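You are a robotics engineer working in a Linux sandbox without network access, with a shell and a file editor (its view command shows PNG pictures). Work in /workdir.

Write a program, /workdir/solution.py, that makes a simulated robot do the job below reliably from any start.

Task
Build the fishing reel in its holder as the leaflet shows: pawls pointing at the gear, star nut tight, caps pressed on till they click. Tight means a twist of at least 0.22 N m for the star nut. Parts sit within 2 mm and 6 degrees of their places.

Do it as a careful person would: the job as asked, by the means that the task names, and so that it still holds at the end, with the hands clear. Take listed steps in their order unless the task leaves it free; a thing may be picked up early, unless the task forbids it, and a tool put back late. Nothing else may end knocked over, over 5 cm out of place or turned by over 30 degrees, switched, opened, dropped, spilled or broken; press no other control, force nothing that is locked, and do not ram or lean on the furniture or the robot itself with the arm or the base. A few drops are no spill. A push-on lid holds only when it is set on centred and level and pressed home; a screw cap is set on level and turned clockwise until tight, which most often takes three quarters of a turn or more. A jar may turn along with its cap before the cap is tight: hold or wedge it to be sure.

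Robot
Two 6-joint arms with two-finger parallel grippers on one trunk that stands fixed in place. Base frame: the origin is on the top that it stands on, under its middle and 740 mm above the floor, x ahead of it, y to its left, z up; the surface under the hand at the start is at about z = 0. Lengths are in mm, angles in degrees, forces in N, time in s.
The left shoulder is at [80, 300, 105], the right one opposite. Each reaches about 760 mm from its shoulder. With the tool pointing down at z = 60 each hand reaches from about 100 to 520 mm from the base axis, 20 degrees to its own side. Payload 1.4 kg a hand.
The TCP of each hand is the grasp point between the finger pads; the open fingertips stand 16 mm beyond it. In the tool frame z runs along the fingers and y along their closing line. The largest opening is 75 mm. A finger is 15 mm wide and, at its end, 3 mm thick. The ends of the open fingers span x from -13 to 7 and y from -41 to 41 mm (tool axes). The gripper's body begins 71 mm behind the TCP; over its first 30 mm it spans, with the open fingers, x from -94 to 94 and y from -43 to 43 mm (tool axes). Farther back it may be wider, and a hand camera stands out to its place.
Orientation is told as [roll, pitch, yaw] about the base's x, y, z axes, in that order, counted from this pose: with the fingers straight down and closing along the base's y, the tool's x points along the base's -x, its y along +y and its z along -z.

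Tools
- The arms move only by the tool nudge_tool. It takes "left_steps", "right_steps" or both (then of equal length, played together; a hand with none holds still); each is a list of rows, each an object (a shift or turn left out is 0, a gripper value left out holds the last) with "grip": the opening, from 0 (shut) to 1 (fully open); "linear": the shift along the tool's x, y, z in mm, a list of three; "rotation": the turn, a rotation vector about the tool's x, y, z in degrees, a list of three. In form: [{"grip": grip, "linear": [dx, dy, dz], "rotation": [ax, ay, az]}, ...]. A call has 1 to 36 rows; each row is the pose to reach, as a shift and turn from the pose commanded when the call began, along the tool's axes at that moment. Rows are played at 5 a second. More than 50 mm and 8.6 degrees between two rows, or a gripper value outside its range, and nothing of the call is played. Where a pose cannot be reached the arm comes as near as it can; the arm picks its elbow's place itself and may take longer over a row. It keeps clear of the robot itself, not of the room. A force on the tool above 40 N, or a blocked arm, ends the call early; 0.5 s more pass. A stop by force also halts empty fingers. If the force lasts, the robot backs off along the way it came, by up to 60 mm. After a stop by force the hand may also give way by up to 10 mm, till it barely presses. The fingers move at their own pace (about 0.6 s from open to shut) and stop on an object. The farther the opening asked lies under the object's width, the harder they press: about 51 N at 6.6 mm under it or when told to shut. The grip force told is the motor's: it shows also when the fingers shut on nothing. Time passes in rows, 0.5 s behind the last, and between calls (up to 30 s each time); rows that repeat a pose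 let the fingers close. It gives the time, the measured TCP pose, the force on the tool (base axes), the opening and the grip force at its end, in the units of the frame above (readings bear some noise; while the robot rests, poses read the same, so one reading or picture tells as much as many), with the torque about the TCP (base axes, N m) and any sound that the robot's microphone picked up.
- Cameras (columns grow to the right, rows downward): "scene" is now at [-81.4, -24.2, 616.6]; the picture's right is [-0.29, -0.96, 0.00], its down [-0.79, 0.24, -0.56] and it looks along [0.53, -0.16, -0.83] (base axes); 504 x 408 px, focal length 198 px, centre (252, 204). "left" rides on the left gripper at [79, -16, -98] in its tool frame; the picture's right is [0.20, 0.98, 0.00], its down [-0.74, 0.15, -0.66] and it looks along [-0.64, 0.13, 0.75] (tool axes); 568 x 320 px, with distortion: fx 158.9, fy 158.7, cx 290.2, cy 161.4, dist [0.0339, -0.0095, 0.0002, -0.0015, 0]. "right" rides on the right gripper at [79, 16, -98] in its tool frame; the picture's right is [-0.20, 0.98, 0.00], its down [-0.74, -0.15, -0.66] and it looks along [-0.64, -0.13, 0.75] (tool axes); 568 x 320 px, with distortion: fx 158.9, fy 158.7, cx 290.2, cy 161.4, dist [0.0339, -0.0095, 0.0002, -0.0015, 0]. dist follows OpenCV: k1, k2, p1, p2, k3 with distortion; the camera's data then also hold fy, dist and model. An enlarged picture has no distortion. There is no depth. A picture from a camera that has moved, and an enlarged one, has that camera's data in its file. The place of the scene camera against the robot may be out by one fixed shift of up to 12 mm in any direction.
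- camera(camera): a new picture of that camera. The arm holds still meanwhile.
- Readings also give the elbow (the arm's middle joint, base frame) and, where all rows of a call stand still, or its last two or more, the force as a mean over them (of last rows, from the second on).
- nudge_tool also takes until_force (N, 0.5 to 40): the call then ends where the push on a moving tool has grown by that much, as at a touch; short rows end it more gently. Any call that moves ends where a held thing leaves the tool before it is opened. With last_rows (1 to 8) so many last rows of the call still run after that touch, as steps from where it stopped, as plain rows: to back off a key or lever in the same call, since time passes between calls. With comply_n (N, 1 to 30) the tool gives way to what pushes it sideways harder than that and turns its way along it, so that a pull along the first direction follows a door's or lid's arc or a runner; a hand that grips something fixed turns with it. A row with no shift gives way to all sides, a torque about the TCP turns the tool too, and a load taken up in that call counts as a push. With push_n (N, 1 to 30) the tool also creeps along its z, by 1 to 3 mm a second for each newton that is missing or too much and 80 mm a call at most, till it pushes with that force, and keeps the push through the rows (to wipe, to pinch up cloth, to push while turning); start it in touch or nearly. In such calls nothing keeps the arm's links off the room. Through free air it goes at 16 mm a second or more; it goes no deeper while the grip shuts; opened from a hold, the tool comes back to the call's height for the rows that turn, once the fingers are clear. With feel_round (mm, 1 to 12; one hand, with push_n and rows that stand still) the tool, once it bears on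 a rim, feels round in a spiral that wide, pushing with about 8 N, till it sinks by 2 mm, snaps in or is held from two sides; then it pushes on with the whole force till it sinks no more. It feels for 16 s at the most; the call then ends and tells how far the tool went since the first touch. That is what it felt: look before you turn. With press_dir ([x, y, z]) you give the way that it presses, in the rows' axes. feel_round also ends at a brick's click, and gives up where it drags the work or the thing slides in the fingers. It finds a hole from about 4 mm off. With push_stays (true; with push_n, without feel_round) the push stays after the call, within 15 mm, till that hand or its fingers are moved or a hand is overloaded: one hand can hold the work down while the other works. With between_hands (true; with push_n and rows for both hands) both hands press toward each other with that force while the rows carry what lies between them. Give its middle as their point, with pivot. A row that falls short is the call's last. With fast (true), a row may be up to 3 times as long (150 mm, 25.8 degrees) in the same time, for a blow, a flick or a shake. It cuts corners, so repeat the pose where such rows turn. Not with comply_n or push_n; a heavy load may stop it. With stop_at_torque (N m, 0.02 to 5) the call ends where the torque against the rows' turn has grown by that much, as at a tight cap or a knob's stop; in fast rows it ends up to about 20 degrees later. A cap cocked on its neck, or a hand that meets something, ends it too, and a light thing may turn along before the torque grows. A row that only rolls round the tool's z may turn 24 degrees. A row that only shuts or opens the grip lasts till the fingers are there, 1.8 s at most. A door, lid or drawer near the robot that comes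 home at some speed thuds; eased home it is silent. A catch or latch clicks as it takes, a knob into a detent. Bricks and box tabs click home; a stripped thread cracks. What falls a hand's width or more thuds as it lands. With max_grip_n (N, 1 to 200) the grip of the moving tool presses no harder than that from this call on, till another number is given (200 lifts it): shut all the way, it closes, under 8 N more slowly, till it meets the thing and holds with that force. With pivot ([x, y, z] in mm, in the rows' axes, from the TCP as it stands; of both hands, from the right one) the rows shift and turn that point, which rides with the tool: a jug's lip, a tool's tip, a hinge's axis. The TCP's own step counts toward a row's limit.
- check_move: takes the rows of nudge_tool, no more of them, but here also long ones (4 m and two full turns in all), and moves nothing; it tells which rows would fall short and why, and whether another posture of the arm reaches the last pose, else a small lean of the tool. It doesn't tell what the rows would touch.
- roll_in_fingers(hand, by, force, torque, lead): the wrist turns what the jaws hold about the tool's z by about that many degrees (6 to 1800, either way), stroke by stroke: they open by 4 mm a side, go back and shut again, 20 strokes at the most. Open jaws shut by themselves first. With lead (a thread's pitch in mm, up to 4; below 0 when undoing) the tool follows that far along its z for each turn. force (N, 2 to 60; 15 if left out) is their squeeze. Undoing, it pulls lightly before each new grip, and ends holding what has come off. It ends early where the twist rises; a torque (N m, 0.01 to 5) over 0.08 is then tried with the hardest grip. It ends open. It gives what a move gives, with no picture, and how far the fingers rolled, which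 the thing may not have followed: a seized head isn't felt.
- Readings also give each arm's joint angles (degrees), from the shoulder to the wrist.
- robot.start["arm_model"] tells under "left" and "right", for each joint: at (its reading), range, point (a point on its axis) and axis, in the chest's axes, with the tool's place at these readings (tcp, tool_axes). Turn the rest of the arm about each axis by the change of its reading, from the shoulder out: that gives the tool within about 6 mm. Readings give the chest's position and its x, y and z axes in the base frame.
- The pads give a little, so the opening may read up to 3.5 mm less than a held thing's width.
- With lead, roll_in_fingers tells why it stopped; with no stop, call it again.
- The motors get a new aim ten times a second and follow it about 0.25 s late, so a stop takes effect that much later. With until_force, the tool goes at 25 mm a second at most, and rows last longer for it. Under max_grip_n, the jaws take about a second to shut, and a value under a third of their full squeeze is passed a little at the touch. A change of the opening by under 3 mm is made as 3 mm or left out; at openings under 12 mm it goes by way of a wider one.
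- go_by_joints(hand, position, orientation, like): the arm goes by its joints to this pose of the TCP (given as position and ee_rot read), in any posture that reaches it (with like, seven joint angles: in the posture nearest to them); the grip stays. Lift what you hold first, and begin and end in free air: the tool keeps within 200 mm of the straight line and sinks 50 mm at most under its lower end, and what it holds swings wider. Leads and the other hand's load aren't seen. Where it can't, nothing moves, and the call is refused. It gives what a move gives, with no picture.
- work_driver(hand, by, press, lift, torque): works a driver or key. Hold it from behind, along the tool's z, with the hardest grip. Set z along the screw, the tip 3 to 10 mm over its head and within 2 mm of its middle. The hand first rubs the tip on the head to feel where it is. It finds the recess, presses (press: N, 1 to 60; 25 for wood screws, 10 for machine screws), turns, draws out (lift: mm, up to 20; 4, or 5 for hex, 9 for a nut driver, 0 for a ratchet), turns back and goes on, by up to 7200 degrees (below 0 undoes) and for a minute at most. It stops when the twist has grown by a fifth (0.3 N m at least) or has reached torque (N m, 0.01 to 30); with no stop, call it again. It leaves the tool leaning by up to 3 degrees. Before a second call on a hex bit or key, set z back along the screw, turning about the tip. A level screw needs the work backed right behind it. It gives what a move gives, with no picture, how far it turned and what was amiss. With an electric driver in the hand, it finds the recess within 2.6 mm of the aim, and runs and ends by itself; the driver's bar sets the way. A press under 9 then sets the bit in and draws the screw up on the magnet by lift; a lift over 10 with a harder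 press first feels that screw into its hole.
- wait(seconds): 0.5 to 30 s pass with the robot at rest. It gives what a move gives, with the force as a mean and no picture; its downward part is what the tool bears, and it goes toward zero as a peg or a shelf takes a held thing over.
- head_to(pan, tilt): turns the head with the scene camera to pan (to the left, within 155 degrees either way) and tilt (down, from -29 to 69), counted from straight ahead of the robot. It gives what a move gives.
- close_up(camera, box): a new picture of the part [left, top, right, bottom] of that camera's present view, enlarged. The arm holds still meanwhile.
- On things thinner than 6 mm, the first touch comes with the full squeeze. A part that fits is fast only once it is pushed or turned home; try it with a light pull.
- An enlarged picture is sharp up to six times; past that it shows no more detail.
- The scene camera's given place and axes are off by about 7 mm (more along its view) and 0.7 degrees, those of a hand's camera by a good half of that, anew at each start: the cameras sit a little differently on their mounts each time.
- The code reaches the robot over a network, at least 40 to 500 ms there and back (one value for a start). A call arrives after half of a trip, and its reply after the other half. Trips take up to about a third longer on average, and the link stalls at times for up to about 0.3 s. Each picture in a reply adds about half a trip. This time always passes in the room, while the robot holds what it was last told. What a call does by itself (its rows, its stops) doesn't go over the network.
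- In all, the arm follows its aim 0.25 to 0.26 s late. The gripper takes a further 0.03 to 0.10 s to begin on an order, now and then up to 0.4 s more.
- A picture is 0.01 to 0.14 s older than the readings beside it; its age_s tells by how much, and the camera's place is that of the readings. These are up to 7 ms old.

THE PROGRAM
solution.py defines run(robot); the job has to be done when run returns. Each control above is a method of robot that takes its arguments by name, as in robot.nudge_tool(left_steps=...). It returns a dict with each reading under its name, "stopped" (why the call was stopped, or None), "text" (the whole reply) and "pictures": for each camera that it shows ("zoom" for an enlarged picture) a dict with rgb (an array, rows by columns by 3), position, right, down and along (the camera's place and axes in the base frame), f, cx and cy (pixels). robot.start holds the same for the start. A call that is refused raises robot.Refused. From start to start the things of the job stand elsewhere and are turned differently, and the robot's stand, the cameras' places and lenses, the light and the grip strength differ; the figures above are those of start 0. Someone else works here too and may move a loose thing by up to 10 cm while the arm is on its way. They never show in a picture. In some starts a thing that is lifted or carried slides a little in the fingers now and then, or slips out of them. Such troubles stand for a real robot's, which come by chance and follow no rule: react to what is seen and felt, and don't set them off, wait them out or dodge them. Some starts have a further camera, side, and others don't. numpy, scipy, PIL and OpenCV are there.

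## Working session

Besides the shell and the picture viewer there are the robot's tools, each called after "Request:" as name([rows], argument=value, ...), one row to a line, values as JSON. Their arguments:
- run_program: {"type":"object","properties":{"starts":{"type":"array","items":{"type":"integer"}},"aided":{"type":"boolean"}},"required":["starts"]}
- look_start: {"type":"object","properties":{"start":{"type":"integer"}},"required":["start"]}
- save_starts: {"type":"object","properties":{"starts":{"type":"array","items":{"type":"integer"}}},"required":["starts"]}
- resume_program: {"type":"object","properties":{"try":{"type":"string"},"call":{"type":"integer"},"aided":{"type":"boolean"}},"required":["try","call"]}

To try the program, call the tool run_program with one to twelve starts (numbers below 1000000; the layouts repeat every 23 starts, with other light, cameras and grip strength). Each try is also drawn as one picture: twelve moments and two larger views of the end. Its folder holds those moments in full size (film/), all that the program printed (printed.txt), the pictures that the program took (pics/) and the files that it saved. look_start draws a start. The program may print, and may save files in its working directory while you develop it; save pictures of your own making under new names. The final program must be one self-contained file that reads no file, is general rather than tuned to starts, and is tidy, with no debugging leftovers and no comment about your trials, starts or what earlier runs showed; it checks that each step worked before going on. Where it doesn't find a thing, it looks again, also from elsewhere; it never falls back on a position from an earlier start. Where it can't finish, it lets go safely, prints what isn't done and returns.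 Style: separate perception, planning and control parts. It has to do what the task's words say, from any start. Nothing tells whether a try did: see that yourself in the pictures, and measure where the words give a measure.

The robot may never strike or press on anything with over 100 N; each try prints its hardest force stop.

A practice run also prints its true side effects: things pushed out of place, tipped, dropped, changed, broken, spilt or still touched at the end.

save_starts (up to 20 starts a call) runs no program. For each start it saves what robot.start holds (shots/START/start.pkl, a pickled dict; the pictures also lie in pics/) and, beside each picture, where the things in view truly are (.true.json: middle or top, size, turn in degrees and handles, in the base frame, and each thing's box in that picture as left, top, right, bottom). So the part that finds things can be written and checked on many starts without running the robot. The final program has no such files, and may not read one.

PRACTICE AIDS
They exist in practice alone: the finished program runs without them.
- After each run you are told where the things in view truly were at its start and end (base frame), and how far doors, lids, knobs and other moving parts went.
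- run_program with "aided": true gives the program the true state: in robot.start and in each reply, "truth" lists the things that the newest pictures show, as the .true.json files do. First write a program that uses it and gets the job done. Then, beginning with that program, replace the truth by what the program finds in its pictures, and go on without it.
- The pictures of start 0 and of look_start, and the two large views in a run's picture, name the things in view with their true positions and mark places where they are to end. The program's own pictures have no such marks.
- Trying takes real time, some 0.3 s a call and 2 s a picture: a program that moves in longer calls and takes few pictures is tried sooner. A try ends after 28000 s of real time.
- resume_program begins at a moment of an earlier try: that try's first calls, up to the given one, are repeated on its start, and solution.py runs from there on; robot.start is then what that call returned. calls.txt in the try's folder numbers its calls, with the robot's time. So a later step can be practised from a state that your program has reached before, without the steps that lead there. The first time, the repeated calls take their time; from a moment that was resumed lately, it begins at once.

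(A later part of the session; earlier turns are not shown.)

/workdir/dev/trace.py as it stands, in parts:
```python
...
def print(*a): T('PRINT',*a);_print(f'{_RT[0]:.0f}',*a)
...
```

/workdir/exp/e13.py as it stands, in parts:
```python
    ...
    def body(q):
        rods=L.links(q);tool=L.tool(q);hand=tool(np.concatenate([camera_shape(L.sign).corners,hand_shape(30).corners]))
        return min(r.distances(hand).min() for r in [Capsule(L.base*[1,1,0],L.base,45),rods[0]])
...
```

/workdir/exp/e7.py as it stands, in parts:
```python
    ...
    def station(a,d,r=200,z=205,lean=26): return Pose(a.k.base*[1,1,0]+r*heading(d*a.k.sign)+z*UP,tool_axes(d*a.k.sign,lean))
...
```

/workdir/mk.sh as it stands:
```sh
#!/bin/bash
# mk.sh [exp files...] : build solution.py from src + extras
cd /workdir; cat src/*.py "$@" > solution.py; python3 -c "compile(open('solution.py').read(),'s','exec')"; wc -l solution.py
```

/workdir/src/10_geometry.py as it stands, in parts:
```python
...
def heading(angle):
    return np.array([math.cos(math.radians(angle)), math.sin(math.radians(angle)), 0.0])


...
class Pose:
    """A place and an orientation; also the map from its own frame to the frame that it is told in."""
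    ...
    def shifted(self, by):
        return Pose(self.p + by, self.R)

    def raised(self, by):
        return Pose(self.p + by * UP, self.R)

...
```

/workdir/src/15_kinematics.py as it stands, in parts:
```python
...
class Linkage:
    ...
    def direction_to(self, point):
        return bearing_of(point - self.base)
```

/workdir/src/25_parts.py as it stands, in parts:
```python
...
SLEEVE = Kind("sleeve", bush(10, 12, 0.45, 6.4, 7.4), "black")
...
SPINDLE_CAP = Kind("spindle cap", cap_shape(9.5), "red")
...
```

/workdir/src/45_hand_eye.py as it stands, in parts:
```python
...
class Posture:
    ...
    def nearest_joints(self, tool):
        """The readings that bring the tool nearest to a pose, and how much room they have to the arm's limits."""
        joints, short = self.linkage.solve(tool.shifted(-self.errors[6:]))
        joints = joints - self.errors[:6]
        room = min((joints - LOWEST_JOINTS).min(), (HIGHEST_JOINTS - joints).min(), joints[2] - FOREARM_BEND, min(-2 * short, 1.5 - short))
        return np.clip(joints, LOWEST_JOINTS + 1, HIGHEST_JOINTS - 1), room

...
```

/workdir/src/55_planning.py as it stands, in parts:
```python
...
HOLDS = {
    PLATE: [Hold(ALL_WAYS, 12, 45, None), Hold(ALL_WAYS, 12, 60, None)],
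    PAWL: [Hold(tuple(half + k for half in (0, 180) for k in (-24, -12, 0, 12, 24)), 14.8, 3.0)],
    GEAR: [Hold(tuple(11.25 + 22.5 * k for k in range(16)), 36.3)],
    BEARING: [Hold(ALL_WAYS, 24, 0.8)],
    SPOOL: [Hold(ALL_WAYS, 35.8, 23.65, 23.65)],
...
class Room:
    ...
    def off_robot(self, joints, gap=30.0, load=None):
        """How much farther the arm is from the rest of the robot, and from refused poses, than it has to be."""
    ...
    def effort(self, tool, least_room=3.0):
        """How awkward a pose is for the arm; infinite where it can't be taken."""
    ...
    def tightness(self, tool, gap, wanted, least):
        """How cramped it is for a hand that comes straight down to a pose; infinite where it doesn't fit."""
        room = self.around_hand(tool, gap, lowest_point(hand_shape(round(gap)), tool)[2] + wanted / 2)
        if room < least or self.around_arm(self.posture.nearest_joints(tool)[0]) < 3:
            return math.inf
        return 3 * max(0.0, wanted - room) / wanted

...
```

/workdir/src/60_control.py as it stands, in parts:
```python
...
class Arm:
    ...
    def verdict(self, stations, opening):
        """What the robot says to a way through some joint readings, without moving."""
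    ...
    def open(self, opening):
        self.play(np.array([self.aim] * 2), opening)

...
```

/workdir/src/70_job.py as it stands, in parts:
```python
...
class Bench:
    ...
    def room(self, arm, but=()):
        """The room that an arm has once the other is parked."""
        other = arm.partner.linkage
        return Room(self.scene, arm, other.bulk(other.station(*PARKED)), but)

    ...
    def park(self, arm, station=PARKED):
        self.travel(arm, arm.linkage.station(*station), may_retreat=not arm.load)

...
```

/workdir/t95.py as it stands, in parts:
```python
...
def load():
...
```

```bash
cd /workdir && ls runs/034_start53 | head -20; sed -n 1,3p runs/034_start53/calls.txt | cut -c1-300; grep -c check_move runs/034_start53/calls.txt; grep check_move runs/034_start53/calls.txt | sed -n '1,3p;100p' | cut -c1-400; cat dev/trace.py | head -150; cat t97.py | head -40; ls runs/033_start53
```

```text
calls.txt
dbg
film
film.png
pics
printed.txt
solution.py
state11.pkl
state12.pkl
state13.pkl
state14.pkl
state15.pkl
state16.pkl
trace.txt
1 0.1 s close_up
2 0.6 s close_up
3 1.1 s close_up
1964
935 1566.4 s check_move
936 1566.6 s check_move
937 1566.9 s check_move
1039 1613.4 s check_move
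# ---- dev tracing ----
import pickle,time,os,traceback
np.set_printoptions(precision=1,suppress=True,linewidth=200)
_T=open('trace.txt','w');_N=[0];_B=[None];_RT=[0]
def T(*a): _T.write(f'{_RT[0]:6.1f} '+' '.join(f'{x:.2f}' if isinstance(x,float) else str(x) for x in a)+'\n');_T.flush()
def _pack(v): return dict(png=cv2.imencode('.jpg',v.rgb[:,:,::-1],[1,96,cv2.IMWRITE_JPEG_SAMPLING_FACTOR,cv2.IMWRITE_JPEG_SAMPLING_FACTOR_444])[1],filled=cv2.imencode('.png',v.filled.astype('u1'))[1],f=v.f,centre=v.centre,pose=(v.pose.p,v.pose.R))
def _shot(tag,view,items,**kw):
    _N[0]+=1;os.makedirs('dbg',exist_ok=True)
    e=_pack(view);e.update(tag=tag,t=_RT[0],items=[(k.name,p.p,p.R) for k,p in items],**kw);pickle.dump(e,open(f'dbg/{_N[0]:04d}.pkl','wb'));return f'#{_N[0]}'
def _things(sc): return [(t.kind.name,t.pose.p,t.pose.R,t.state,t.merit) for t in sc.things]
def _wrap(cls,name):
    def deco(f):
        old=getattr(cls,name);setattr(cls,name,lambda *a,**k:f(old,*a,**k));return f
    return deco
@_wrap(Posture,'note')
def _(old,s,r): _RT[0]=r['t'];old(s,r)
@_wrap(Arm,'note')
def _(old,s,r):
    old(s,r);x=r['text']
    for l in x.split('\n'):
        if not(l.startswith(('left_','right_','chest','head ','t:','left joints allow','right joints allow')) or not l.strip()): T('  TEXT',l[:260])
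    if r['stopped']: T('  STOPPED',r['stopped'])
@_wrap(HandEye,'follow')
def _(old,s,view,thing,others=(),*a,**k):
    t0=s.posture.tool;p0=thing.pose;L=[];g=globals();lo=g['locate']
    g['locate']=lambda *a,**k:(L.append(lo(*a,**k)),L[-1])[1]
    try: f=old(s,view,thing,others,*a,**k)
    finally: g['locate']=lo
    t1=s.posture.tool
    n=_shot('follow',view,[(thing.kind,t0.inverse()@L[0].pose)],gap=s.posture.gap,tool=(t1.p,t1.R),read=s.posture.read,side=s.posture.linkage.side,things=_things(_B[0].scene))
    T('  follow',n,thing.kind.name,'ok' if f else 'FAIL',*(['ASTRAY'] if k.get('astray') else []),L[0].score,int(L[0].count),'tool',t1.p-t0.p,rotation_vector(t1.R@t0.R.T),'thing',(thing.pose.p-p0.p)[:2],round(wrap(thing.pose.yaw-p0.yaw),1));return f
_H=[None]
@_wrap(HandEye,'held')
def _(old,s,view,kind,exp,shift,*a):
    f=old(s,view,kind,exp,shift,*a)
    if shift is not SLIDING[0]: _H[0]=f;return f
    g=_H[0];w=f.score>max(g.score+.12,.3);b=f if w else g;n=_shot('held',view,[(kind,b.pose)],gap=s.posture.gap)
    T('  held',n,kind.name,b.score,'gap',s.posture.gap,'d',b.pose.p-exp.p,rotation_vector(b.pose.R@exp.R.T),'SLID from' if w else 'wide',(g if w else f).score);return f
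@_wrap(HandEye,'calibrate')
def _(old,s): r=old(s);T('calib',r,s.mount.p);return r
@_wrap(HandEye,'look_round')
def _(old,s,sc,*a,**k):
    V=[];ov=s.view;s.view=lambda *a:(V.append(ov(*a)),V[-1])[1]
    try: r=old(s,sc,*a,**k)
    finally: del s.view
    t=s.posture.tool;n=V[0] and _shot('round',V[0],[(x.kind,t.inverse()@x.pose) for x in r],gap=s.posture.gap,tool=(t.p,t.R))
    T(' round',n,[f'{x.kind.name} {x.merit:.2f} {x.pose.p[:2]}' for x in r],'err',s.posture.errors);return r
@_wrap(Scene,'survey')
def _(old,s,v):
    t=time.process_time();old(s,v);n=_shot('survey',v,[],qs={a.side:a.posture.read for a in _B[0].arms});T('survey',n,time.process_time()-t,len(s.things))
@_wrap(Bench,'survey')
def _(old,s): old(s);T('scene',[f'{x.kind.name[:9]} {x.merit:.2f} {x.pose.p[:2].astype(int)}' for x in s.scene.things])
@_wrap(Bench,'__init__')
def _(old,s,r): _B[0]=s;old(s,r)
@_wrap(Bench,'pick')
def _(old,s,arm,t,g): T('PICK',arm.side,t.kind.name,t.pose.p,'r',int(arm.linkage.reach_to(t.pose.p)),'way',int(wrap(g.way+t.pose.yaw-arm.linkage.direction_to(t.pose.p))),'lean',g.lean,'spare',g.spare);return old(s,arm,t,g)
@_wrap(Builder,'best_plan')
def _(old,s,t,seat,*a):
    r=old(s,t,seat,*a)
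    if t in s.scene.things: T(' plan',t.kind.name,r and (r[0].side,round(float(r[1]),1),r[2].lean))
    return r
@_wrap(Bench,'set_down')
def _(old,s,arm,p,*a): T('SET_DOWN',arm.side,p.p);return old(s,arm,p,*a)
@_wrap(Arm,'slide')
def _(old,s,tool,*a,**k):
    d=tool.p-s.tool.p;r=old(s,tool,*a,**k);P=(0,0,16)
    T('   slide',d,'miss',s.tool(P)-tool(P),round(s.tool.turn_to(tool),1),'F',np.array(s.reply[s.side+'_force']),*(['load z',s.load.pose.p[2]] if s.load else ['tip z',lowest_point(hand_shape(20),s.tool)[2]]),*(['push',s.push] if s.push else []));return r
@_wrap(Arm,'travel')
def _(old,s,st,*a,**k): T(' travel',s.side,[s.posture.tool_at(q).p.astype(int).tolist() for q in st]);return old(s,st,*a,**k)
@_wrap(HandEye,'seated')
def _(old,s,kind,place,rise,others):
    V=[];ov=s.view;s.view=lambda *a:(V.append(ov(*a)),V[-1])[1];L=[];g=globals();lo=g['refine'];g['refine']=lambda *a,**k:(L.append(lo(*a,**k)),L[-1])[1]
    try: b=old(s,kind,place,rise,others)
    finally: del s.view;g['refine']=lo
    t=s.posture.tool;n=V[0] and _shot('measure',V[0],[(kind,t.inverse()@b.pose)],gap=s.posture.gap,tool=(t.p,t.R),things=_things(_B[0].scene));r=place.inverse()@b.pose
    T(' MEASURE',n,kind.name,b.score,int(b.count),r.p,round(r.yaw,1),round(r.tilt,1),'rival',max([f.score for f in L if abs(f.pose.p[2]-b.pose.p[2])>2 and f.count>.3*b.count]+[0.]));return b
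@_wrap(Builder,'straighten')
def _(old,s,arm,seat,a): T('TURN',a);return old(s,arm,seat,a)
@_wrap(Bench,'in_the_way')
def _(old,s,arm,t): r=old(s,arm,t);T('DRAG blocker of',t.kind.name,r and r.kind.name);return r
_ps=plan_stroke
def plan_stroke(room,t,*a):
    r=_ps(room,t,*a);T('DRAG',t.kind.name,'r',int(room.posture.linkage.reach_to(t.pose.p)),r and ('lean',int(angle_between(r.tool.axis,-UP)),'q',room.posture.nearest_joints(r.poses(t)[0])[0].astype(int),'style',r.style,'len',int(norm(r.shift))));return r
@_wrap(Builder,'press_home')
def _(old,s,*a): T('PRESS');return old(s,*a)
@_wrap(Arm,'swing')
def _(old,s,t,ab,an,*a,**k):
    r=old(s,t,ab,an,*a,**k)
    if s.load: T('  swing',an,'z',s.load.pose.p[2],'xy',(s.load.pose.p-ab)[:2],'ft',s.twist,'gap',s.gap)
    return r
@_wrap(Posture,'felt')
def _(old,s,p,h): T('  felt',p[2]-h);old(s,p,h)
@_wrap(Arm,'close')
def _(old,s,f): old(s,f);T('  closed',s.gap,s.reply[s.side+'_finger_force'])
@_wrap(Builder,'fit')
def _(old,s,seat):
    if seat not in s.fitted: pickle.dump(_state(s),open(f'state{SEATS.index(seat)}.pkl','wb'))
    T('==== FIT',SEATS.index(seat),seat.kind.name,'call',s.robot.n,'cpu',int(time.process_time()));return old(s,seat)
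def _state(s):
    return dict(things=[(t.kind.name,t.pose.p,t.pose.R,t.state,{k.name:v for k,v in t.merits.items()},t.unsure) for t in s.scene.things],maps=(s.scene.bare,s.scene.foreign,s.scene.searched),n=s.robot.n,
      arms=[(a.aim,a.trail,a.posture.errors,a.posture.covariance,a.eye.mount.p,a.eye.mount.R) for a in s.arms])
_TR={}
def _truth(tr):
    for t in (tr['things'] if isinstance(tr,dict) else tr):
        key=t['name'];v=(tuple(t.get('centre',t.get('top',()))),t.get('yaw'),*(['tilt',t['tilt']] if t.get('tilt') else []))
        if key not in _TR: _TR[key]=[];_TR.setdefault('first',T('TRUTH0',t) or 1)
        if v not in _TR[key]:
            if _RT[0]>0: T('      TRUTH',key,*v)
            _TR[key].append(v)
class _Robot:
    def __init__(s,r): s._r=r;s.n=0;s.start=r.start;s.Refused=r.Refused
    def __getattr__(s,k):
        f=getattr(s._r,k)
        def g(**kw):
            s.n+=1;r=f(**kw)
            if r.get('truth'): _truth(r['truth'])
            return r
        return g
_print=print
def print(*a): T('PRINT',*a);_print(f'{_RT[0]:.0f}',*a)
_run=run
_RESUME=None
def _resume(robot,k,st):
    r=robot.wait(seconds=0.5);r['pictures']={n:robot.camera(camera=n)['pictures'][n] for n in('scene','left','right')}
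    robot.start=r;robot.n+=st['n'];b=Builder(robot);K={k.name:k for k in globals().values() if isinstance(k,Kind)}
    for nm,p,R,state,m,u in st['things']:
        t=Thing(K[nm],Pose(p,R),{K[a]:v for a,v in m.items()},u);t.state=state;t.turned=state==LOOSE or k in(11,12) and nm=='spool';b.scene.things.append(t)
    b.fitted={seat:min(b.scene.all_of(seat.kind,FITTED),key=lambda t:norm(t.pose.p-b.seat_pose(seat).p)) for seat in SEATS[:k]}
    b.scene.bare,b.scene.foreign,b.scene.searched=st['maps'];b.scene.map_clutter()
    for a,x in zip(b.arms,st['arms']):
        a.aim,a.trail,a.posture.errors,a.posture.covariance=x[:4];a.eye.mount=Pose(*x[4:6])
    _hook(b,k,st)
def _hook(b,k,st):
    try:
        b.fitter=b.arms[1]
        for seat in STEPS[STEPS.index(SEATS[k]):]: b.fit(seat)
    except Stuck as e: print('not done:',e)
    b.finish()
def run(robot):
    try: _resume(_Robot(robot),*_RESUME) if _RESUME else _run(_Robot(robot))
    except Exception: print(traceback.format_exc()[-900:])
    T('END cpu',time.process_time())
from t95 import *
from scipy.optimize import minimize
D=load();X=[];Y=[];Q=[]
for o in D:
    L=o['L'];k=o['rows'][0] if o['rows'] else 36
    S=[(j,0) for j in (k-1,k-3,k-7) if j>4]
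    if 'body' in o['why'] and o['short'][1]<20: S.append((k,1))
    for j,y in S:
        q=o['path'][j];t=L.tool(q);links=L.links(q)[1:]
        pts=np.concatenate([t(hand_points(L.sign,70))]+[l.a+shares(7)*(l.b-l.a) for l in links])*[1,L.sign,1]
        X.append(pts);Y.append(y);Q.append((L,q,o))
nh=len(hand_points(1,70));nc=len(camera_shape(1).cloud[::2]);R=np.repeat([0]+[l.radius for l in links],[nh]+[7]*4).astype('f4');X=np.array(X,'f4');Y=np.array(Y);print(X.shape,Y.sum())
def cap(a,b):
    a=np.array(a,'f4');b=np.array(b,'f4');s=np.clip((X-a)@(b-a)/((b-a)@(b-a)+1e-6),0,1);return np.linalg.norm(X-a-s[...,None]*(b-a),axis=2)-R
def gaps(p):
    a,z1,r1,z2,r2,z3,r3,r4,x1,dc,z4,r5=p;ex=np.zeros(len(R),'f4');ex[nh-nc:nh]=dc
    G=[cap((x1,y-a,z1),(x1,y+a,z1))-r1 for y in(300,-300)]+[cap((60,y,0),(60,y,z2))-r2 for y in(300,-300)]+[cap((0,0,0),(0,0,z3))-r3,cap((0,0,105),(-160,0,560))-r4,cap((0,0,0),(0,0,z4))-r5]
    return np.array([(g+ex).min(1) for g in G])
def loss(p):
    g=gaps(p).min(0);return np.logaddexp(0,np.where(Y,g,-g)/3).sum()
p=np.array([90,5,50,80,65,20,55,15,60,5,100,25.])
r=minimize(loss,p,method='Powell',options=dict(maxfev=500,xtol=.3,ftol=1e-3));p=r.x;print(p.round(1),r.fun)
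G=gaps(p);g=G.min(0);w=G.argmin(0)
for i in range(len(G)):
    f=g[(w==i)&(Y==1)];n=g[(w==i)&(Y==0)]
    print(i,len(f),len(f) and np.percentile(f,[50,90,97,100]).round(),len(n),len(n) and np.percentile(n,[0,3,10]).round())
for i in np.argsort(-g*Y)[:12]:
    L,q,o=Q[i];t=L.tool(q);m=[1,L.sign,1];print(round(g[i]),w[i],'tcp',(t.p*m).astype(int),'cam',(t(lens_of(L.sign))*m).astype(int),'nose',(t((-95,0,-80))*m).astype(int),'wr',(L.chain(q)[3]*m).astype(int),'q',q.astype(int),o['short'])
body.pkl
calls.txt
film.png
printed.txt
solution.py
trace.txt
```

```bash
cd /workdir && cat t95.py | head -30; python3 - <<'E'
import pickle,re,collections
D=pickle.load(open('runs/033_start53/body.pkl','rb'))
print(type(D),len(D));
C=collections.Counter();ex={}
for o in D:
    t=[x for x in o if isinstance(x,str) and len(x)>8][0] if not isinstance(o,dict) else o['text']
    k=re.sub(r'-?[\d.]+','N',t);k=re.sub(r'(N, )+N','N',k);C[k]+=1;ex[k]=t
for k,n in C.most_common(14): print(n,ex[k][:600],'\n')
E
```

```text
from lab import *
import re,collections
def load():
    D=[]
    for f in sorted(glob.glob('runs/033_start*/body.pkl')):
        for o in pickle.load(open(f,'rb')):
            t=o['text'];m=re.search(r'fall short: row ([\d, ]+) \(row (\d+): ([^;]*); short by ([\d.]+) mm and ([\d.]+)',t)
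            o['rows']=[int(x)-1 for x in m[1].split(',')] if m else [];o['why']=m[3] if m else t[:25];o['short']=(float(m[4]),float(m[5])) if m else None
            o['L']=Linkage(o['side']);o['run']=f
            D.append(o)
    return D
def parts(L,q):
    links,tool=L.links(q),L.tool(q);sh,el,pi,wr,_=L.chain(q)
    P={f'link{i}':(l.a+np.linspace(0,1,9)[:,None]*(l.b-l.a),l.radius) for i,l in enumerate(links)}
    P['hand']=(tool(np.concatenate([hand_shape(70).cloud[::19],hand_shape(70).corners[-16:]])),0);P['cam']=(tool(camera_shape(L.sign).cloud),0)
    return P
if __name__=='__main__':
    D=load();print(collections.Counter(o['why'] for o in D))
    res=collections.defaultdict(list)
    for o in D:
        if 'meet' not in o['why']: continue
        L=o['L'];q=o['path'][o['rows'][0]];O=Linkage('right' if o['side']=='left' else 'left');ob=O.bulk(o['other'])
        rods={'mast':MAST.solids[0],'foot':Capsule((0,0,0),(0,0,105),35),'ownbase':Capsule(flat(L.base),L.base,45),'obase':ob[0],'oupper':ob[1]}
        best=min((rod.distances(p).min()-r,a,bn) for a,(p,r) in parts(L,q).items() for bn,rod in rods.items() if not(bn=='ownbase' and a in('link0',)))
        res[o['why'][-9:],best[1],best[2]].append(best[0])
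    for k,v in sorted(res.items()): print(k,len(v),np.percentile(v,[0,25,50,75,100]).round())
<class 'list'> 660
285 every row is in reach 

86 left hand would fall short: row 24, 25, 26, 27, 28, 29, 30, 31, 32, 33, 34, 35, 36 (row 24: the arm would meet the robot's body; short by 3.0 mm and 0.0 degrees; no clear posture reaches the last pose from here) 

73 right hand would fall short: row 32, 33, 34, 35, 36 (row 32: the arm would meet the robot's body; short by 4.0 mm and 0.0 degrees; no clear posture reaches the last pose from here) 

69 left hand would fall short: row 34, 35, 36 (row 34: the arm would meet the robot's body; short by 5.0 mm and 0.0 degrees; no clear posture reaches the last pose from here; it does with the tool turned by [-3.0, 11.0, -9.0] degrees about the base axes) 

67 right hand would fall short: row 35, 36 (row 35: the arm would meet the robot's body; short by 9.0 mm and 0.0 degrees; no clear posture reaches the last pose from here; it does with the tool turned by [5.0, 14.0, -2.0] degrees about the base axes) 

14 right hand would fall short: row 12, 13, 14, 15, 16, 17, 18, 19, 20, 21, 22, 23, 24, 25, 26, 27, 28, 29, 30, 31, 32, 33, 34, 35, 36 (row 12: the arm would meet the robot's body; short by 10.0 mm and 1.0 degrees; another posture of the arm reaches the last pose) 

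12 left hand would fall short: row 16, 17, 18, 19, 20, 21, 22, 23, 24, 25, 26, 27, 28, 29, 30, 31, 32, 33, 34, 35, 36 (row 16: the arm would meet the robot's body; short by 14.0 mm and 1.0 degrees; another posture of the arm reaches the last pose) 

11 right hand would fall short: row 26, 27, 28, 29, 30, 31, 32, 33, 34, 35, 36 (row 26: joint 6 at its end (1 is at the shoulder); short by 3.0 mm and 107.0 degrees; another posture of the arm reaches the last pose) 

7 right hand would fall short: row 17, 18, 19, 20, 21, 22, 23, 24, 25, 26, 27, 28, 29, 30, 31, 32, 33, 34, 35, 36 (row 17: joint 4 at its end (1 is at the shoulder); short by 50.0 mm and 346.0 degrees; no clear posture reaches the last pose from here; it does with the tool turned by [6.0, 13.0, 5.0] degrees about the base axes) 

6 right hand would fall short: row 18, 19, 20, 21, 31, 32, 33, 34, 35, 36 (row 18: the arm would meet the other arm; short by 11.0 mm and 1.0 degrees; no clear posture reaches the last pose from here) 

5 left hand would fall short: row 17, 18, 19, 20, 21, 22, 23, 24, 25, 26, 27, 28, 29, 30, 31, 32, 33, 34, 35, 36 (row 17: joint 4 at its end (1 is at the shoulder); short by 5.0 mm and 122.0 degrees; another posture of the arm reaches the last pose) 

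5 left hand would fall short: row 27, 28, 29, 30 (row 27: the arm would meet the other arm; short by 3.0 mm and 0.0 degrees; another posture of the arm reaches the last pose) 

5 right hand would fall short: row 18, 19, 20, 21, 22, 23, 24, 25, 26, 27, 28, 29, 30, 31, 32, 33, 34, 35, 36 (row 18: joint 4 at its end (1 is at the shoulder); short by 14.0 mm and 146.0 degrees; no clear posture reaches the last pose from here) 

4 left hand would fall short: row 16, 17, 18, 19, 20, 21, 22, 23, 24, 25, 26, 27, 28, 29, 30, 31, 32, 33, 34, 35, 36 (row 16: joint 6 at its end (1 is at the shoulder); short by 15.0 mm and 124.0 degrees; no clear posture reaches the last pose from here; it does with the tool turned by [-17.0, -24.0, 0.0] degrees about the base axes) 
```

```bash
cd /workdir && cat src/45_hand_eye.py src/42_scene.py
```

```text
# ======================================================================================================
# Perception: where a hand truly is, and what its camera sees
# ======================================================================================================

JOINT_ERRORS = np.array([0.35, 0.35, 0.4, 2.8, 1.8, 1.6])
ERROR_DRIFT = np.array([0.04, 0.06, 0.06, 0.3, 0.2, 0.2, 0.8, 0.8, 1.0])
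STRAY = np.array([0.4, 0.4, 0.4, 0.7, 0.5, 0.5, 5.0, 5.0, 5.0])
GOOD_FIT = 0.4


class Posture:
    """An arm's joint readings, and a running estimate of how far the true joints and the true tool are off them.

    The tool's position is read rightly where the arm starts; its orientation isn't.
    """

    def __init__(self, side, start):
        self.linkage = Linkage(side)
        self.read = self.gap = None
        self.shunned = []
        self.note(start)
        effect = np.vstack([np.eye(6), -self.linkage.twist(self.read, self.linkage.tool(self.read).p)[:3]]) * JOINT_ERRORS
        self.errors, self.covariance = np.zeros(9), effect @ effect.T + np.diag((1.5 * ERROR_DRIFT) ** 2)

    def note(self, reply):
        side = self.linkage.side
        roll, pitch, yaw = reply[side + "_ee_rot"]
        read = self.linkage.solve(Pose(reply[side + "_position"], rot_z(yaw) @ rot_y(pitch) @ rot_x(roll) @ TOOL_DOWN))[0]
        if self.read is not None:
            change = np.abs(read - self.read).max()
            self.covariance = self.covariance + np.diag(ERROR_DRIFT ** 2) * min(change / 60 + 0.02 * (change > 0.1), 1.0)
        self.read, self.gap = read, float(reply[side + "_finger_gap"])

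    @property
    def tool(self):
        return self.tool_at(self.read)

    def tool_at(self, read):
        return self.linkage.tool(read + self.errors[:6]).shifted(self.errors[6:])

    def nearest_joints(self, tool):
        """The readings that bring the tool nearest to a pose, and how much room they have to the arm's limits."""
        joints, short = self.linkage.solve(tool.shifted(-self.errors[6:]))
        joints = joints - self.errors[:6]
        room = min((joints - LOWEST_JOINTS).min(), (HIGHEST_JOINTS - joints).min(), joints[2] - FOREARM_BEND, min(-2 * short, 1.5 - short))
        return np.clip(joints, LOWEST_JOINTS + 1, HIGHEST_JOINTS - 1), room

    def shun(self, *readings):
        """Notes joint readings that the arm didn't get to or past."""
        self.shunned += [self.linkage.tool(read) for read in readings]

    def effect_at(self, point):
        return np.hstack([self.linkage.twist(self.read + self.errors[:6], point), np.eye(6)[:, :3]])

    def unsure_at(self, point):
        effect = self.effect_at(point)[:2]
        return math.sqrt(np.linalg.eigvalsh(effect @ self.covariance @ effect.T)[-1])

    def felt(self, point, height):
        """Takes in that a point of the hand touches something at a known height."""
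        effect = self.effect_at(point)[2]
        gain = self.covariance @ effect / (effect @ self.covariance @ effect + 0.3 ** 2)
        self.errors = self.errors + gain * (height - point[2])
        self.covariance = self.covariance - np.outer(gain, effect @ self.covariance)

    def blockers(self):
        """The arm, for views of other cameras."""
        return [(Shape(self.linkage.links(self.read + self.errors[:6])), Pose()), (hand_shape(round(self.gap)), self.tool),
                (camera_shape(self.linkage.sign), self.tool)]


class HandEye:
    """A hand's camera. Its views are told in the tool's frame."""

    def __init__(self, robot, posture):
        self.posture = posture
        self.camera = Camera(robot, posture.linkage.side)
        self.mount = posture.tool.inverse() @ self.camera.told

    def view(self, points, zoom):
        """A view of some points of the base frame, or None if they are out of sight."""
        pictures = self.camera.take(self.posture.tool @ self.mount, points, zoom)
        if not pictures:
            return None
        return View.stitched(pictures, self.mount, [(hand_shape(round(self.posture.gap, 1)), Pose())])

    def calibrate(self):
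        """Finds the camera's true place on the hand from the fingertips in its picture; tells if it could."""
        hand = hand_shape(round(self.posture.gap, 1))
        view = self.view(self.posture.tool([(x, y, z) for x, z in ((0, 25), (0, -25)) for y in (-55, 55)]), 3.0)
        view.blockers = []
        doubt = Doubt(spread(8, 0.4), about=self.mount.p)
        poses = [Pose(depth * self.mount.axis) for depth in range(-20, 21, 4)]
        coarse = view.shrunk(0.5)
        fits = [refine([coarse], hand, pose, Pose(), doubt)
                for pose in slide_search(coarse, hand, poses, 15, keep=5, in_plane=False)]
        if not fits:
            return False
        fit = refine([view], hand, max(fits, key=lambda fit: fit.score).pose, Pose(), doubt, widths=(2, 1.2, 1), spacing=3)
        if fit.score > 0.4:
            self.mount = fit.pose.inverse() @ self.mount
        return fit.score > 0.4

    def follow(self, view, thing, others=(), least=0.3, play=None, yaw_play=3.0, finest=8.0, astray=False, shape=None):
        """Finds a known thing in a view, by its own shape or another, and returns its pose in the tool's frame or None.

        This corrects both the thing's place and the idea of where the hand is, which may have gone astray.
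        """
        shape, posture = shape or thing.kind.shape, self.posture
        covariance = posture.covariance + astray * np.diag(STRAY ** 2)
        world = view.moved(posture.tool)
        middle, general, in_depth = sight_errors(world, shape, thing.pose, others)
        about, effect = thing.pose.inverse()(middle), posture.effect_at(middle)
        play = max(thing.unsure, 1.0) if play is None else play
        own = spread((play, play, 0.01), (0.01, 0.01, 40.0 if shape.marks and thing.turned else yaw_play))
        total = effect @ covariance @ effect.T + own + general
        reach = np.clip(2 + 3 * math.sqrt(np.linalg.eigvalsh(total[:3, :3])[-1]), 4, 30 if astray else 45)
        total += in_depth
        turns = np.arange(-2 * yaw_play, 2 * yaw_play + 1, 6.0) if thing.kind.period and yaw_play > 5 else [0.0]
        ray, depths = unit(middle - world.pose.p), np.arange(-15, 16, 5.0) if astray else [0.0]
        poses = [thing.pose.turned(rot_z(turn)).shifted(depth * ray) for turn in turns for depth in depths]
        fit = locate(world, shape, poses, reach, Doubt(total, about), others, thing.pose, finest, thing.turned, not astray)
        off = np.concatenate([fit.pose(about) - middle, rotation_vector(fit.pose.R @ thing.pose.R.T)])
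        pull = np.linalg.solve(total, off)
        if fit.score < least or fit.count < 15 or off @ pull > 80 * fit.score ** 2:
            return None
        if reach > 10 and thing.kind not in LARGE_KINDS and painted_share(world, thing.kind, fit.pose) < 0.5:
            return None
        seen_at = posture.tool.inverse() @ fit.pose
        gain = covariance @ effect.T @ np.linalg.inv(total)
        posture.errors = posture.errors - gain @ off
        posture.covariance = covariance - gain @ (total - np.linalg.inv(fit.information)) @ gain.T
        moved = own @ pull
        thing.pose = thing.pose.turned(rot_z(moved[5]), middle).shifted(flat(moved))
        thing.unsure = min(thing.unsure, max(2.0, posture.unsure_at(thing.middle)))
        thing.turned &= shape is not thing.kind.shape
        return seen_at

    def insist(self, view, thing, others, least=0.3, **options):
        """Follows a thing; before a poor fit is taken, a good one is looked for farther off."""
        for bar, astray in ((GOOD_FIT, False), (GOOD_FIT, True), (least, False)):
            if seen_at := self.follow(view, thing, others, bar, astray=astray, **options):
                return seen_at
        return None

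    def look_round(self, scene, point, reach):
        """Brings the scene up to date around a point: finds the known things again, and notes new ones."""
        zoom = float(np.clip(norm(self.posture.tool(self.mount.p) - point) / reach, 2.5, 4.5))
        view = self.view([point + share * reach * way for way in round_directions(12) for share in (0.1, 0.6, 1)], zoom)
        if view is None:
            return []
        self.clear_cells(scene, view, point, reach)
        world = view.moved(self.posture.tool)
        seen = [thing for thing in scene.near(point, reach) if thing.kind is not LEAFLET and thing.state != FITTED
                and len(world.outline(*thing.placed)[0]) > 6]
        poses = {}
        for thing in sorted(seen, key=lambda thing: (thing.kind not in LARGE_KINDS, -thing.merit)):
            others = [other.placed for other in scene.near(thing.pose.p, 120, [thing]) if other.unsure < 3]
            if thing.kind in (HOLDER, PLATE) and norm(flat(thing.pose.p - point)) < 40 and not scene.one(PLATE, FITTED):
                thing.pose = right_way_round(world, thing.kind, thing.pose, others)
            if thing.kind in LARGE_KINDS or thing.merit > 0.45:
                poses[thing] = self.follow(view, thing, others, 0.35 if thing.kind in LARGE_KINDS else 0.5, finest=4.0)
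        confirmed = [thing for thing in poses if poses[thing]]
        finder = Finder(view.moved(self.posture.tool))
        finder.explain(FEET, Pose(), 8)
        for thing in scene.near(point, reach + 200):
            if thing.kind is REST and any(washer not in confirmed for washer in scene.loose(WASHER)):
                continue
            if thing in confirmed:
                finder.explain(thing.kind.shape, self.posture.tool @ poses[thing], 2)
            elif thing.state != LOOSE or thing.kind in LARGE_KINDS and thing not in seen:
                finder.explain(*thing.placed, 8)
        scene.drop_absent(finder, confirmed)
        for kind in LARGE_KINDS:
            if scene.one(kind) in [None] + [thing for thing in seen if thing not in confirmed and thing.state == LOOSE]:
                sighting = finder.large(kind, point, reach)
                if sighting and sighting.merit > 0.3:
                    confirmed.append(self.take_in(scene, sighting))
                    finder.explain(kind.shape, sighting.pose)
        for sighting in finder.small(SMALL_KINDS, lambda place: norm(flat(place - point)) < reach + 20):
            confirmed.append(self.take_in(scene, sighting))
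        scene.map_clutter()
        return confirmed

    def take_in(self, scene, sighting):
        return scene.take_in(sighting, math.hypot(2.0, self.posture.unsure_at(sighting.pose.p)), True)

    def clear_cells(self, scene, view, point, reach):
        colours = Finder(view.moved(self.posture.tool)).from_above(CELLS)
        near = np.hypot(*(CELLS - point)[..., :2].transpose(2, 0, 1)) < reach + 50
        scene.bare |= ndimage.binary_erosion(colours == TABLE, iterations=2) & near

    def seated(self, kind, place, rise, others):
        """Fits a thing that sits on a pin, at its place or somewhere above it."""
        shape, heights = kind.shape, np.arange(-2, rise + 1, 2.0)
        view = self.view([place.p + z * UP for z in (0, shape.height + rise)], 4.5 if shape.radius < 30 else 2.0)
        if view is None:
            return Fit(place, 0.0, 0.0)
        view = view.moved(self.posture.tool).around(np.concatenate([place.raised(z)(shape.corners) for z in (-2, rise)]), 5, 5.0)
        doubt = Doubt(spread((0.6, 0.6, 2), (1, 1, 8)))
        turns = {NUT: (0, -15, 15, 30), PAWL: (0, -20, 20)}.get(kind, (0,))
        poses = [place.raised(z).turned(rot_z(turn)) for z in heights for turn in turns]
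        fits = [refine([view], shape, pose, pose, doubt, others, (4.0, 2.0, 1.2), 4.0) for pose in poses]
        best = max(fits, key=lambda fit: fit.score * math.sqrt(fit.count))
        if best.score < 0.5:
            best.score *= painted_share(view, kind, best.pose)
        return best

    def held(self, view, kind, expected, shift, turn, others):
        """Fits a thing between the fingers. Its doubt is told along the hand's way, the closing line and its own axis."""
        way = unit(np.cross([0, 1, 0], expected.axis))
        axes = np.array([way, np.cross(expected.axis, way), expected.axis]).T
        about, own = expected.inverse()([0, 0, 10]), spread(shift, turn, axes)
        total = own + sight_errors(view, kind.shape, expected, others)[2]
        fit = locate(view, kind.shape, [expected], 2 + 2 * max(shift), Doubt(total, about), others, expected, 8.0)
        off = np.concatenate([fit.pose(about) - expected(about), rotation_vector(fit.pose.R @ expected.R.T)])
        moved = own @ np.linalg.solve(total, off)
        return Fit(expected.turned(rotation(moved[3:]), expected(about)).shifted(moved[:3]), fit.score, fit.count)

# ======================================================================================================
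# Perception: what is known of the table
# ======================================================================================================

LOOSE, HELD, FITTED, STANDING = "loose", "held", "fitted", "standing"
CELL = 10.0
CELLS = np.dstack(np.meshgrid(np.arange(-400, 1150, CELL), np.arange(-1150, 1150, CELL), [0.0]))
CLUTTER_HEIGHT = 115.0
SURE = 0.4


class Thing:
    """A thing with its pose, how far off that may be, whether it may have been turned, and how well each kind suits it."""

    def __init__(self, kind, pose, merits=None, unsure=5.0):
        self.kind, self.pose, self.merits, self.unsure = kind, pose, merits or {kind: 1.0}, unsure
        self.turned = True
        self.state = STANDING if kind in (LEAFLET, HOLDER, REST) else LOOSE

    @property
    def merit(self):
        return self.merits[self.kind]

    @property
    def placed(self):
        return self.kind.shape, self.pose

    @property
    def middle(self):
        return self.pose.p + self.pose.axis * min(self.kind.shape.height / 2, 20.0)


class Scene:
    """The things on the table, the cells where bare table was seen, and those that show something unknown."""

    def __init__(self):
        self.things = []
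        self.bare = np.zeros(CELLS.shape[:2], bool)
        self.foreign = np.zeros(CELLS.shape[:2], bool)
        self.searched = np.zeros(CELLS.shape[:2], bool)
        self.on_table = np.zeros(CELLS.shape[:2], bool)
        self.clutter = np.zeros((0, 3))

    def all_of(self, kind, state=None):
        found = [thing for thing in self.things if thing.kind is kind and state in (None, thing.state)]
        return sorted(found, key=lambda thing: -thing.merit)

    def one(self, kind, state=None):
        return next(iter(self.all_of(kind, state)), None)

    def loose(self, kind):
        return [thing for thing in self.all_of(kind) if thing.state in (LOOSE, STANDING)]

    def might_be(self, kind):
        """The small loose things that may have been taken for something else than a kind, the likeliest first."""
        found = [thing for thing in self.things if thing.state == LOOSE and thing.kind in SMALL_KINDS
                 and thing.merits.get(kind, 0.0) > (0.5 * thing.merit if thing.merit > 0.5 else 0.0)]
        return sorted(found, key=lambda thing: thing.merit - thing.merits[kind])

    def near(self, point, reach, but=()):
        return [thing for thing in self.things if thing.state != HELD and thing not in but
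                and norm(flat(thing.pose.p - point)) < reach + thing.kind.shape.radius]

    def take_in(self, sighting, unsure, trusted):
        """Notes a sighting. A trusted one replaces what was thought to be there; else the better one stays."""
        kind, place = sighting.kind, sighting.pose.p
        thing = Thing(kind, Pose(flat(place), rot_z(sighting.pose.yaw)),
                      {other: merit for other, (merit, _) in sighting.guesses.items()}, unsure)
        rivals = [other for other in self.things if other.state in (LOOSE, STANDING) and (
            other.kind is kind and kind in (LEAFLET, *LARGE_KINDS) or other.kind not in (LEAFLET, HOLDER)
            and norm(flat(other.pose.p - place)) < 0.7 * (other.kind.shape.radius + kind.shape.radius) + unsure
            and (other.kind in LARGE_KINDS) == (kind in LARGE_KINDS))]
        if trusted:
            thing.merits[kind] = max([thing.merit] + [other.merit for other in rivals if other.kind is kind])
        found = [thing]
        if kind is REST_WITH_WASHER:
            found = [Thing(part, thing.pose.raised(z), {part: thing.merit}, unsure) for part, z in ((REST, 0), (WASHER, REST_TOP))]
        if trusted or all(other.merit < thing.merit for other in rivals):
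            self.things = [other for other in self.things if other not in rivals] + found
        return found[-1]

    def drop_absent(self, finder, but=()):
        """Forgets loose things whose place a view shows as bare table."""
        for thing in [thing for thing in self.things if thing.state == LOOSE and thing not in but]:
            ring = thing.pose.raised(min(thing.kind.shape.height, 16.0))(0.7 * thing.kind.shape.radius * round_directions(12))
            points = np.concatenate([ring, thing.pose(thing.kind.shape.corners[::7])])
            if np.mean(finder.from_above(points) == TABLE) > 0.95:
                self.things.remove(thing)

    def survey(self, view):
        """Takes in a view of the scene camera."""
        finder = Finder(set_on_feet(view))
        finder.explain(FEET, Pose(), 4)
        self.drop_absent(finder)
        for kind in (LEAFLET, *LARGE_KINDS):
            known = self.one(kind)
            if not known or known.state == LOOSE or known.state == STANDING and known.merit < 0.6:
                sighting = finder.leaflet() if kind is LEAFLET else finder.large(kind, (300, 0), 750)
                if sighting and sighting.merit > 0.25:
                    self.take_in(sighting, 4.0, False)
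            if self.one(kind):
                finder.explain(*self.one(kind).placed, 6)
        for thing in self.things:
            if thing.state == FITTED or thing.kind is REST and not self.loose(WASHER):
                finder.explain(*thing.placed, 6)
        for sighting in finder.small(SMALL_KINDS, within_reach):
            self.take_in(sighting, 4.0, False)
        colours = finder.from_above(CELLS)
        self.bare |= colours == TABLE
        self.searched |= ndimage.binary_erosion(colours == TABLE, np.ones((3, 3)))
        self.foreign |= (colours != UNSEEN) & (finder.view.sample(finder.explained, finder.view.project(CELLS)) == 0)
        self.map_clutter()

    def least_searched(self):
        """The place with the most table around it where a part may have been missed, or None."""
        open_cells = self.on_table & ~self.searched & within_reach(CELLS)
        for shape, pose in [(FEET, Pose())] + [thing.placed for thing in self.things if thing.state != HELD]:
            open_cells &= (shape.distances(pose.inverse()(CELLS.reshape(-1, 3))) > 25).reshape(open_cells.shape)
        weights = np.where(self.unknown, 0.05, 1.0) * open_cells
        density = cv2.GaussianBlur(weights, (0, 0), 60 / CELL) * open_cells
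        return CELLS.reshape(-1, 3)[density.argmax()] if density.max() > 0.002 else None

    def map_clutter(self):
        """Unknown things count as boxes that stand on the cells where no table was seen, also where they may hide its rim."""
        labels, _ = ndimage.label(ndimage.binary_opening(self.bare, iterations=2))
        table = np.zeros(self.bare.shape, np.uint8)
        main = labels == 1 + np.argmax(np.bincount(labels.ravel(), minlength=2)[1:])
        if main.any():
            cv2.fillConvexPoly(table, cv2.convexHull(np.argwhere(main)[:, ::-1].astype(np.int32)), 1)
        self.on_table = ndimage.binary_erosion(table, iterations=2)
        beyond = ndimage.binary_dilation(table, iterations=25) & (CELLS[..., 0] > 160)
        unknown = self.foreign & ~self.bare & (self.on_table | beyond) & within_reach(CELLS)
        for shape, pose in [(FEET, Pose())] + [thing.placed for thing in self.things if thing.state != HELD]:
            unknown &= (shape.distances(pose.inverse()(CELLS.reshape(-1, 3))) > 25).reshape(unknown.shape)
        self.unknown = unknown = ndimage.binary_opening(unknown, np.ones((4, 4)))
        self.things = [thing for thing in self.things if thing.merit > 0.5 or thing.state != LOOSE or thing.kind in LARGE_KINDS
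                       or ndimage.binary_erosion(~unknown & self.on_table, iterations=1)[cell_of(thing.pose.p)]]
        rim = CELLS[ndimage.binary_dilation(unknown, iterations=2) & ~ndimage.binary_dilation(unknown)]
        self.clutter = np.concatenate([CELLS[ndimage.binary_dilation(unknown)] + CLUTTER_HEIGHT * UP]
                                      + [rim + z * UP for z in np.linspace(5, CLUTTER_HEIGHT, 8)])


def cell_of(points):
    index = np.round((np.asarray(points)[..., :2] - CELLS[0, 0, :2]) / CELL).astype(int)
    index = np.clip(index, 0, np.array(CELLS.shape[1::-1]) - 1)
    return index[..., 1], index[..., 0]


def within_reach(point):
    x, y = point[..., 0], point[..., 1]
    return (np.hypot(x - 60, np.abs(y) - 300) < 880) & (x > 0.6 * np.abs(y) - 400)
```

```bash
cd /workdir && cat res.py && cat > exp/grid.py <<'E'
import re
def _hook(b,k,st):
    for a in b.arms: b.park(a)
    out=[]
    for kind,p in ((SPINDLE_CAP,(86,-183,0)),(SLEEVE,(7,-219,0))):
        hold=HOLDS[kind][0];p=np.array(p,float)
        for a in b.arms:
            a.open(hold.width+12)
            L=a.linkage;d=L.direction_to(p);room=b.room(a)
            for way in range(-120,121,15):
                for lean in (44,31,17,3,-8,-16,-24,-32):
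                    tool=Pose(p)@hold.tool(d+way,lean)
                    if a.posture.nearest_joints(tool)[1]<3: continue
                    res=[]
                    for h in (-3,20,50,80):
                        q,r=a.posture.nearest_joints(tool.raised(h))
                        if a.side=='right':
                            S=[L.station(0,175,205,26),L.station(q[0]*L.sign*.8,175,205,26),a.posture.nearest_joints(tool.raised(h+20).shifted(50*heading(d-25)))[0],q]
                        else: S=[L.station(0,175,205,26),a.posture.nearest_joints(tool.raised(h+20).shifted([100,40,0]))[0],q]
                        res.append(a.verdict(S,hold.width+12))
                        if 'no clear' in res[0]: break
                    out.append((kind.name,a.side,way,lean,room.effort(tool),room.off_robot(a.posture.nearest_joints(tool)[0]),room.tightness(tool,hold.width+12,5,1.5),res))
    pickle.dump(out,open('grid.pkl','wb'))
E
python3 res.py 032_start53 11 exp/grid.py
```

```text
import sys,glob,pickle,base64,zlib,os
run,k=sys.argv[1],int(sys.argv[2]);d=glob.glob(f'runs/{run}*')[0];b=open(f'{d}/state{k}.pkl','rb').read()
open('dev/resume.py','w').write(f"import base64,zlib\n_RESUME=({k},pickle.loads(zlib.decompress(base64.b64decode({base64.b64encode(zlib.compress(b))!r}))))\n")
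os.system('./mk.sh dev/trace.py dev/resume.py '+' '.join(sys.argv[3:]));print('try',d.split('/')[-1],'call',pickle.loads(b)['n'])
3127 solution.py
try 032_start53 call 930
```

Request:
resume_program(try="032_start53", call=930, aided=true)

```text
start 53: the program ran to its end; ended at 1679 s after 409 calls; force stops 0; side effects: none; picture: runs/035_start53/film.png
truly, at the start (base frame, mm): reel back plate middle [789.0, 315.0, 49.0], turned -47.0 degrees; check pawl middle [598.0, 294.0, 5.0], turned 11.0 degrees; ratchet gear middle [711.0, 413.0, 5.0], turned -67.0 degrees; ball bearing middle [469.0, 189.0, 4.0], turned 110.0 degrees; line spool middle [172.0, 192.0, 29.0], turned -115.0 degrees; ball bearing middle [534.0, 221.0, 4.0], turned -72.0 degrees; reel handle middle [325.0, 298.0, 13.0], turned 5.0 degrees; reel handle middle [316.0, -10.0, 13.0], turned 24.0 degrees; line guard middle [420.0, 260.0, 21.0], turned 2.0 degrees; star nut middle [220.0, -220.0, 6.0], turned -32.0 degrees; handle cap middle [613.0, 227.0, 7.0], turned -149.0 degrees; handle cap middle [514.0, 144.0, 7.0], turned -72.0 degrees; reel grease box middle [325.0, -396.0, 30.0], turned -137.0 degrees; washer rest middle [193.0, -16.0, 8.0], turned -148.0 degrees; leaflet middle [596.0, -64.0, 133.0], turned -131.0 degrees
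truly, at the end (base frame, mm): reel back plate middle [360.0, 164.0, 67.0], turned -136.0 degrees; line spool middle [357.0, 167.0, 65.0], turned -117.0 degrees; cork washer middle [357.0, 167.0, 74.0], turned -106.0 degrees; pressure plate middle [358.0, 167.0, 79.0], turned -46.0 degrees; spacer sleeve middle [357.0, 167.0, 89.0], turned 7.0 degrees; reel handle middle [325.0, 298.0, 13.0], turned 5.0 degrees; line guard middle [420.0, 260.0, 21.0], turned 2.0 degrees; star nut middle [357.0, 167.0, 101.0], turned -16.0 degrees; handle cap middle [514.0, 144.0, 7.0], turned -72.0 degrees; leaflet middle [-171.0, -833.0, 133.0], turned -135.0 degrees; lantern hood middle [-361.0, -544.0, 18.0], turned -135.0 degrees; reel grease box middle [325.0, -396.0, 30.0], turned -137.0 degrees; wire guard middle [-410.0, -693.0, 48.0], turned -135.0 degrees
```

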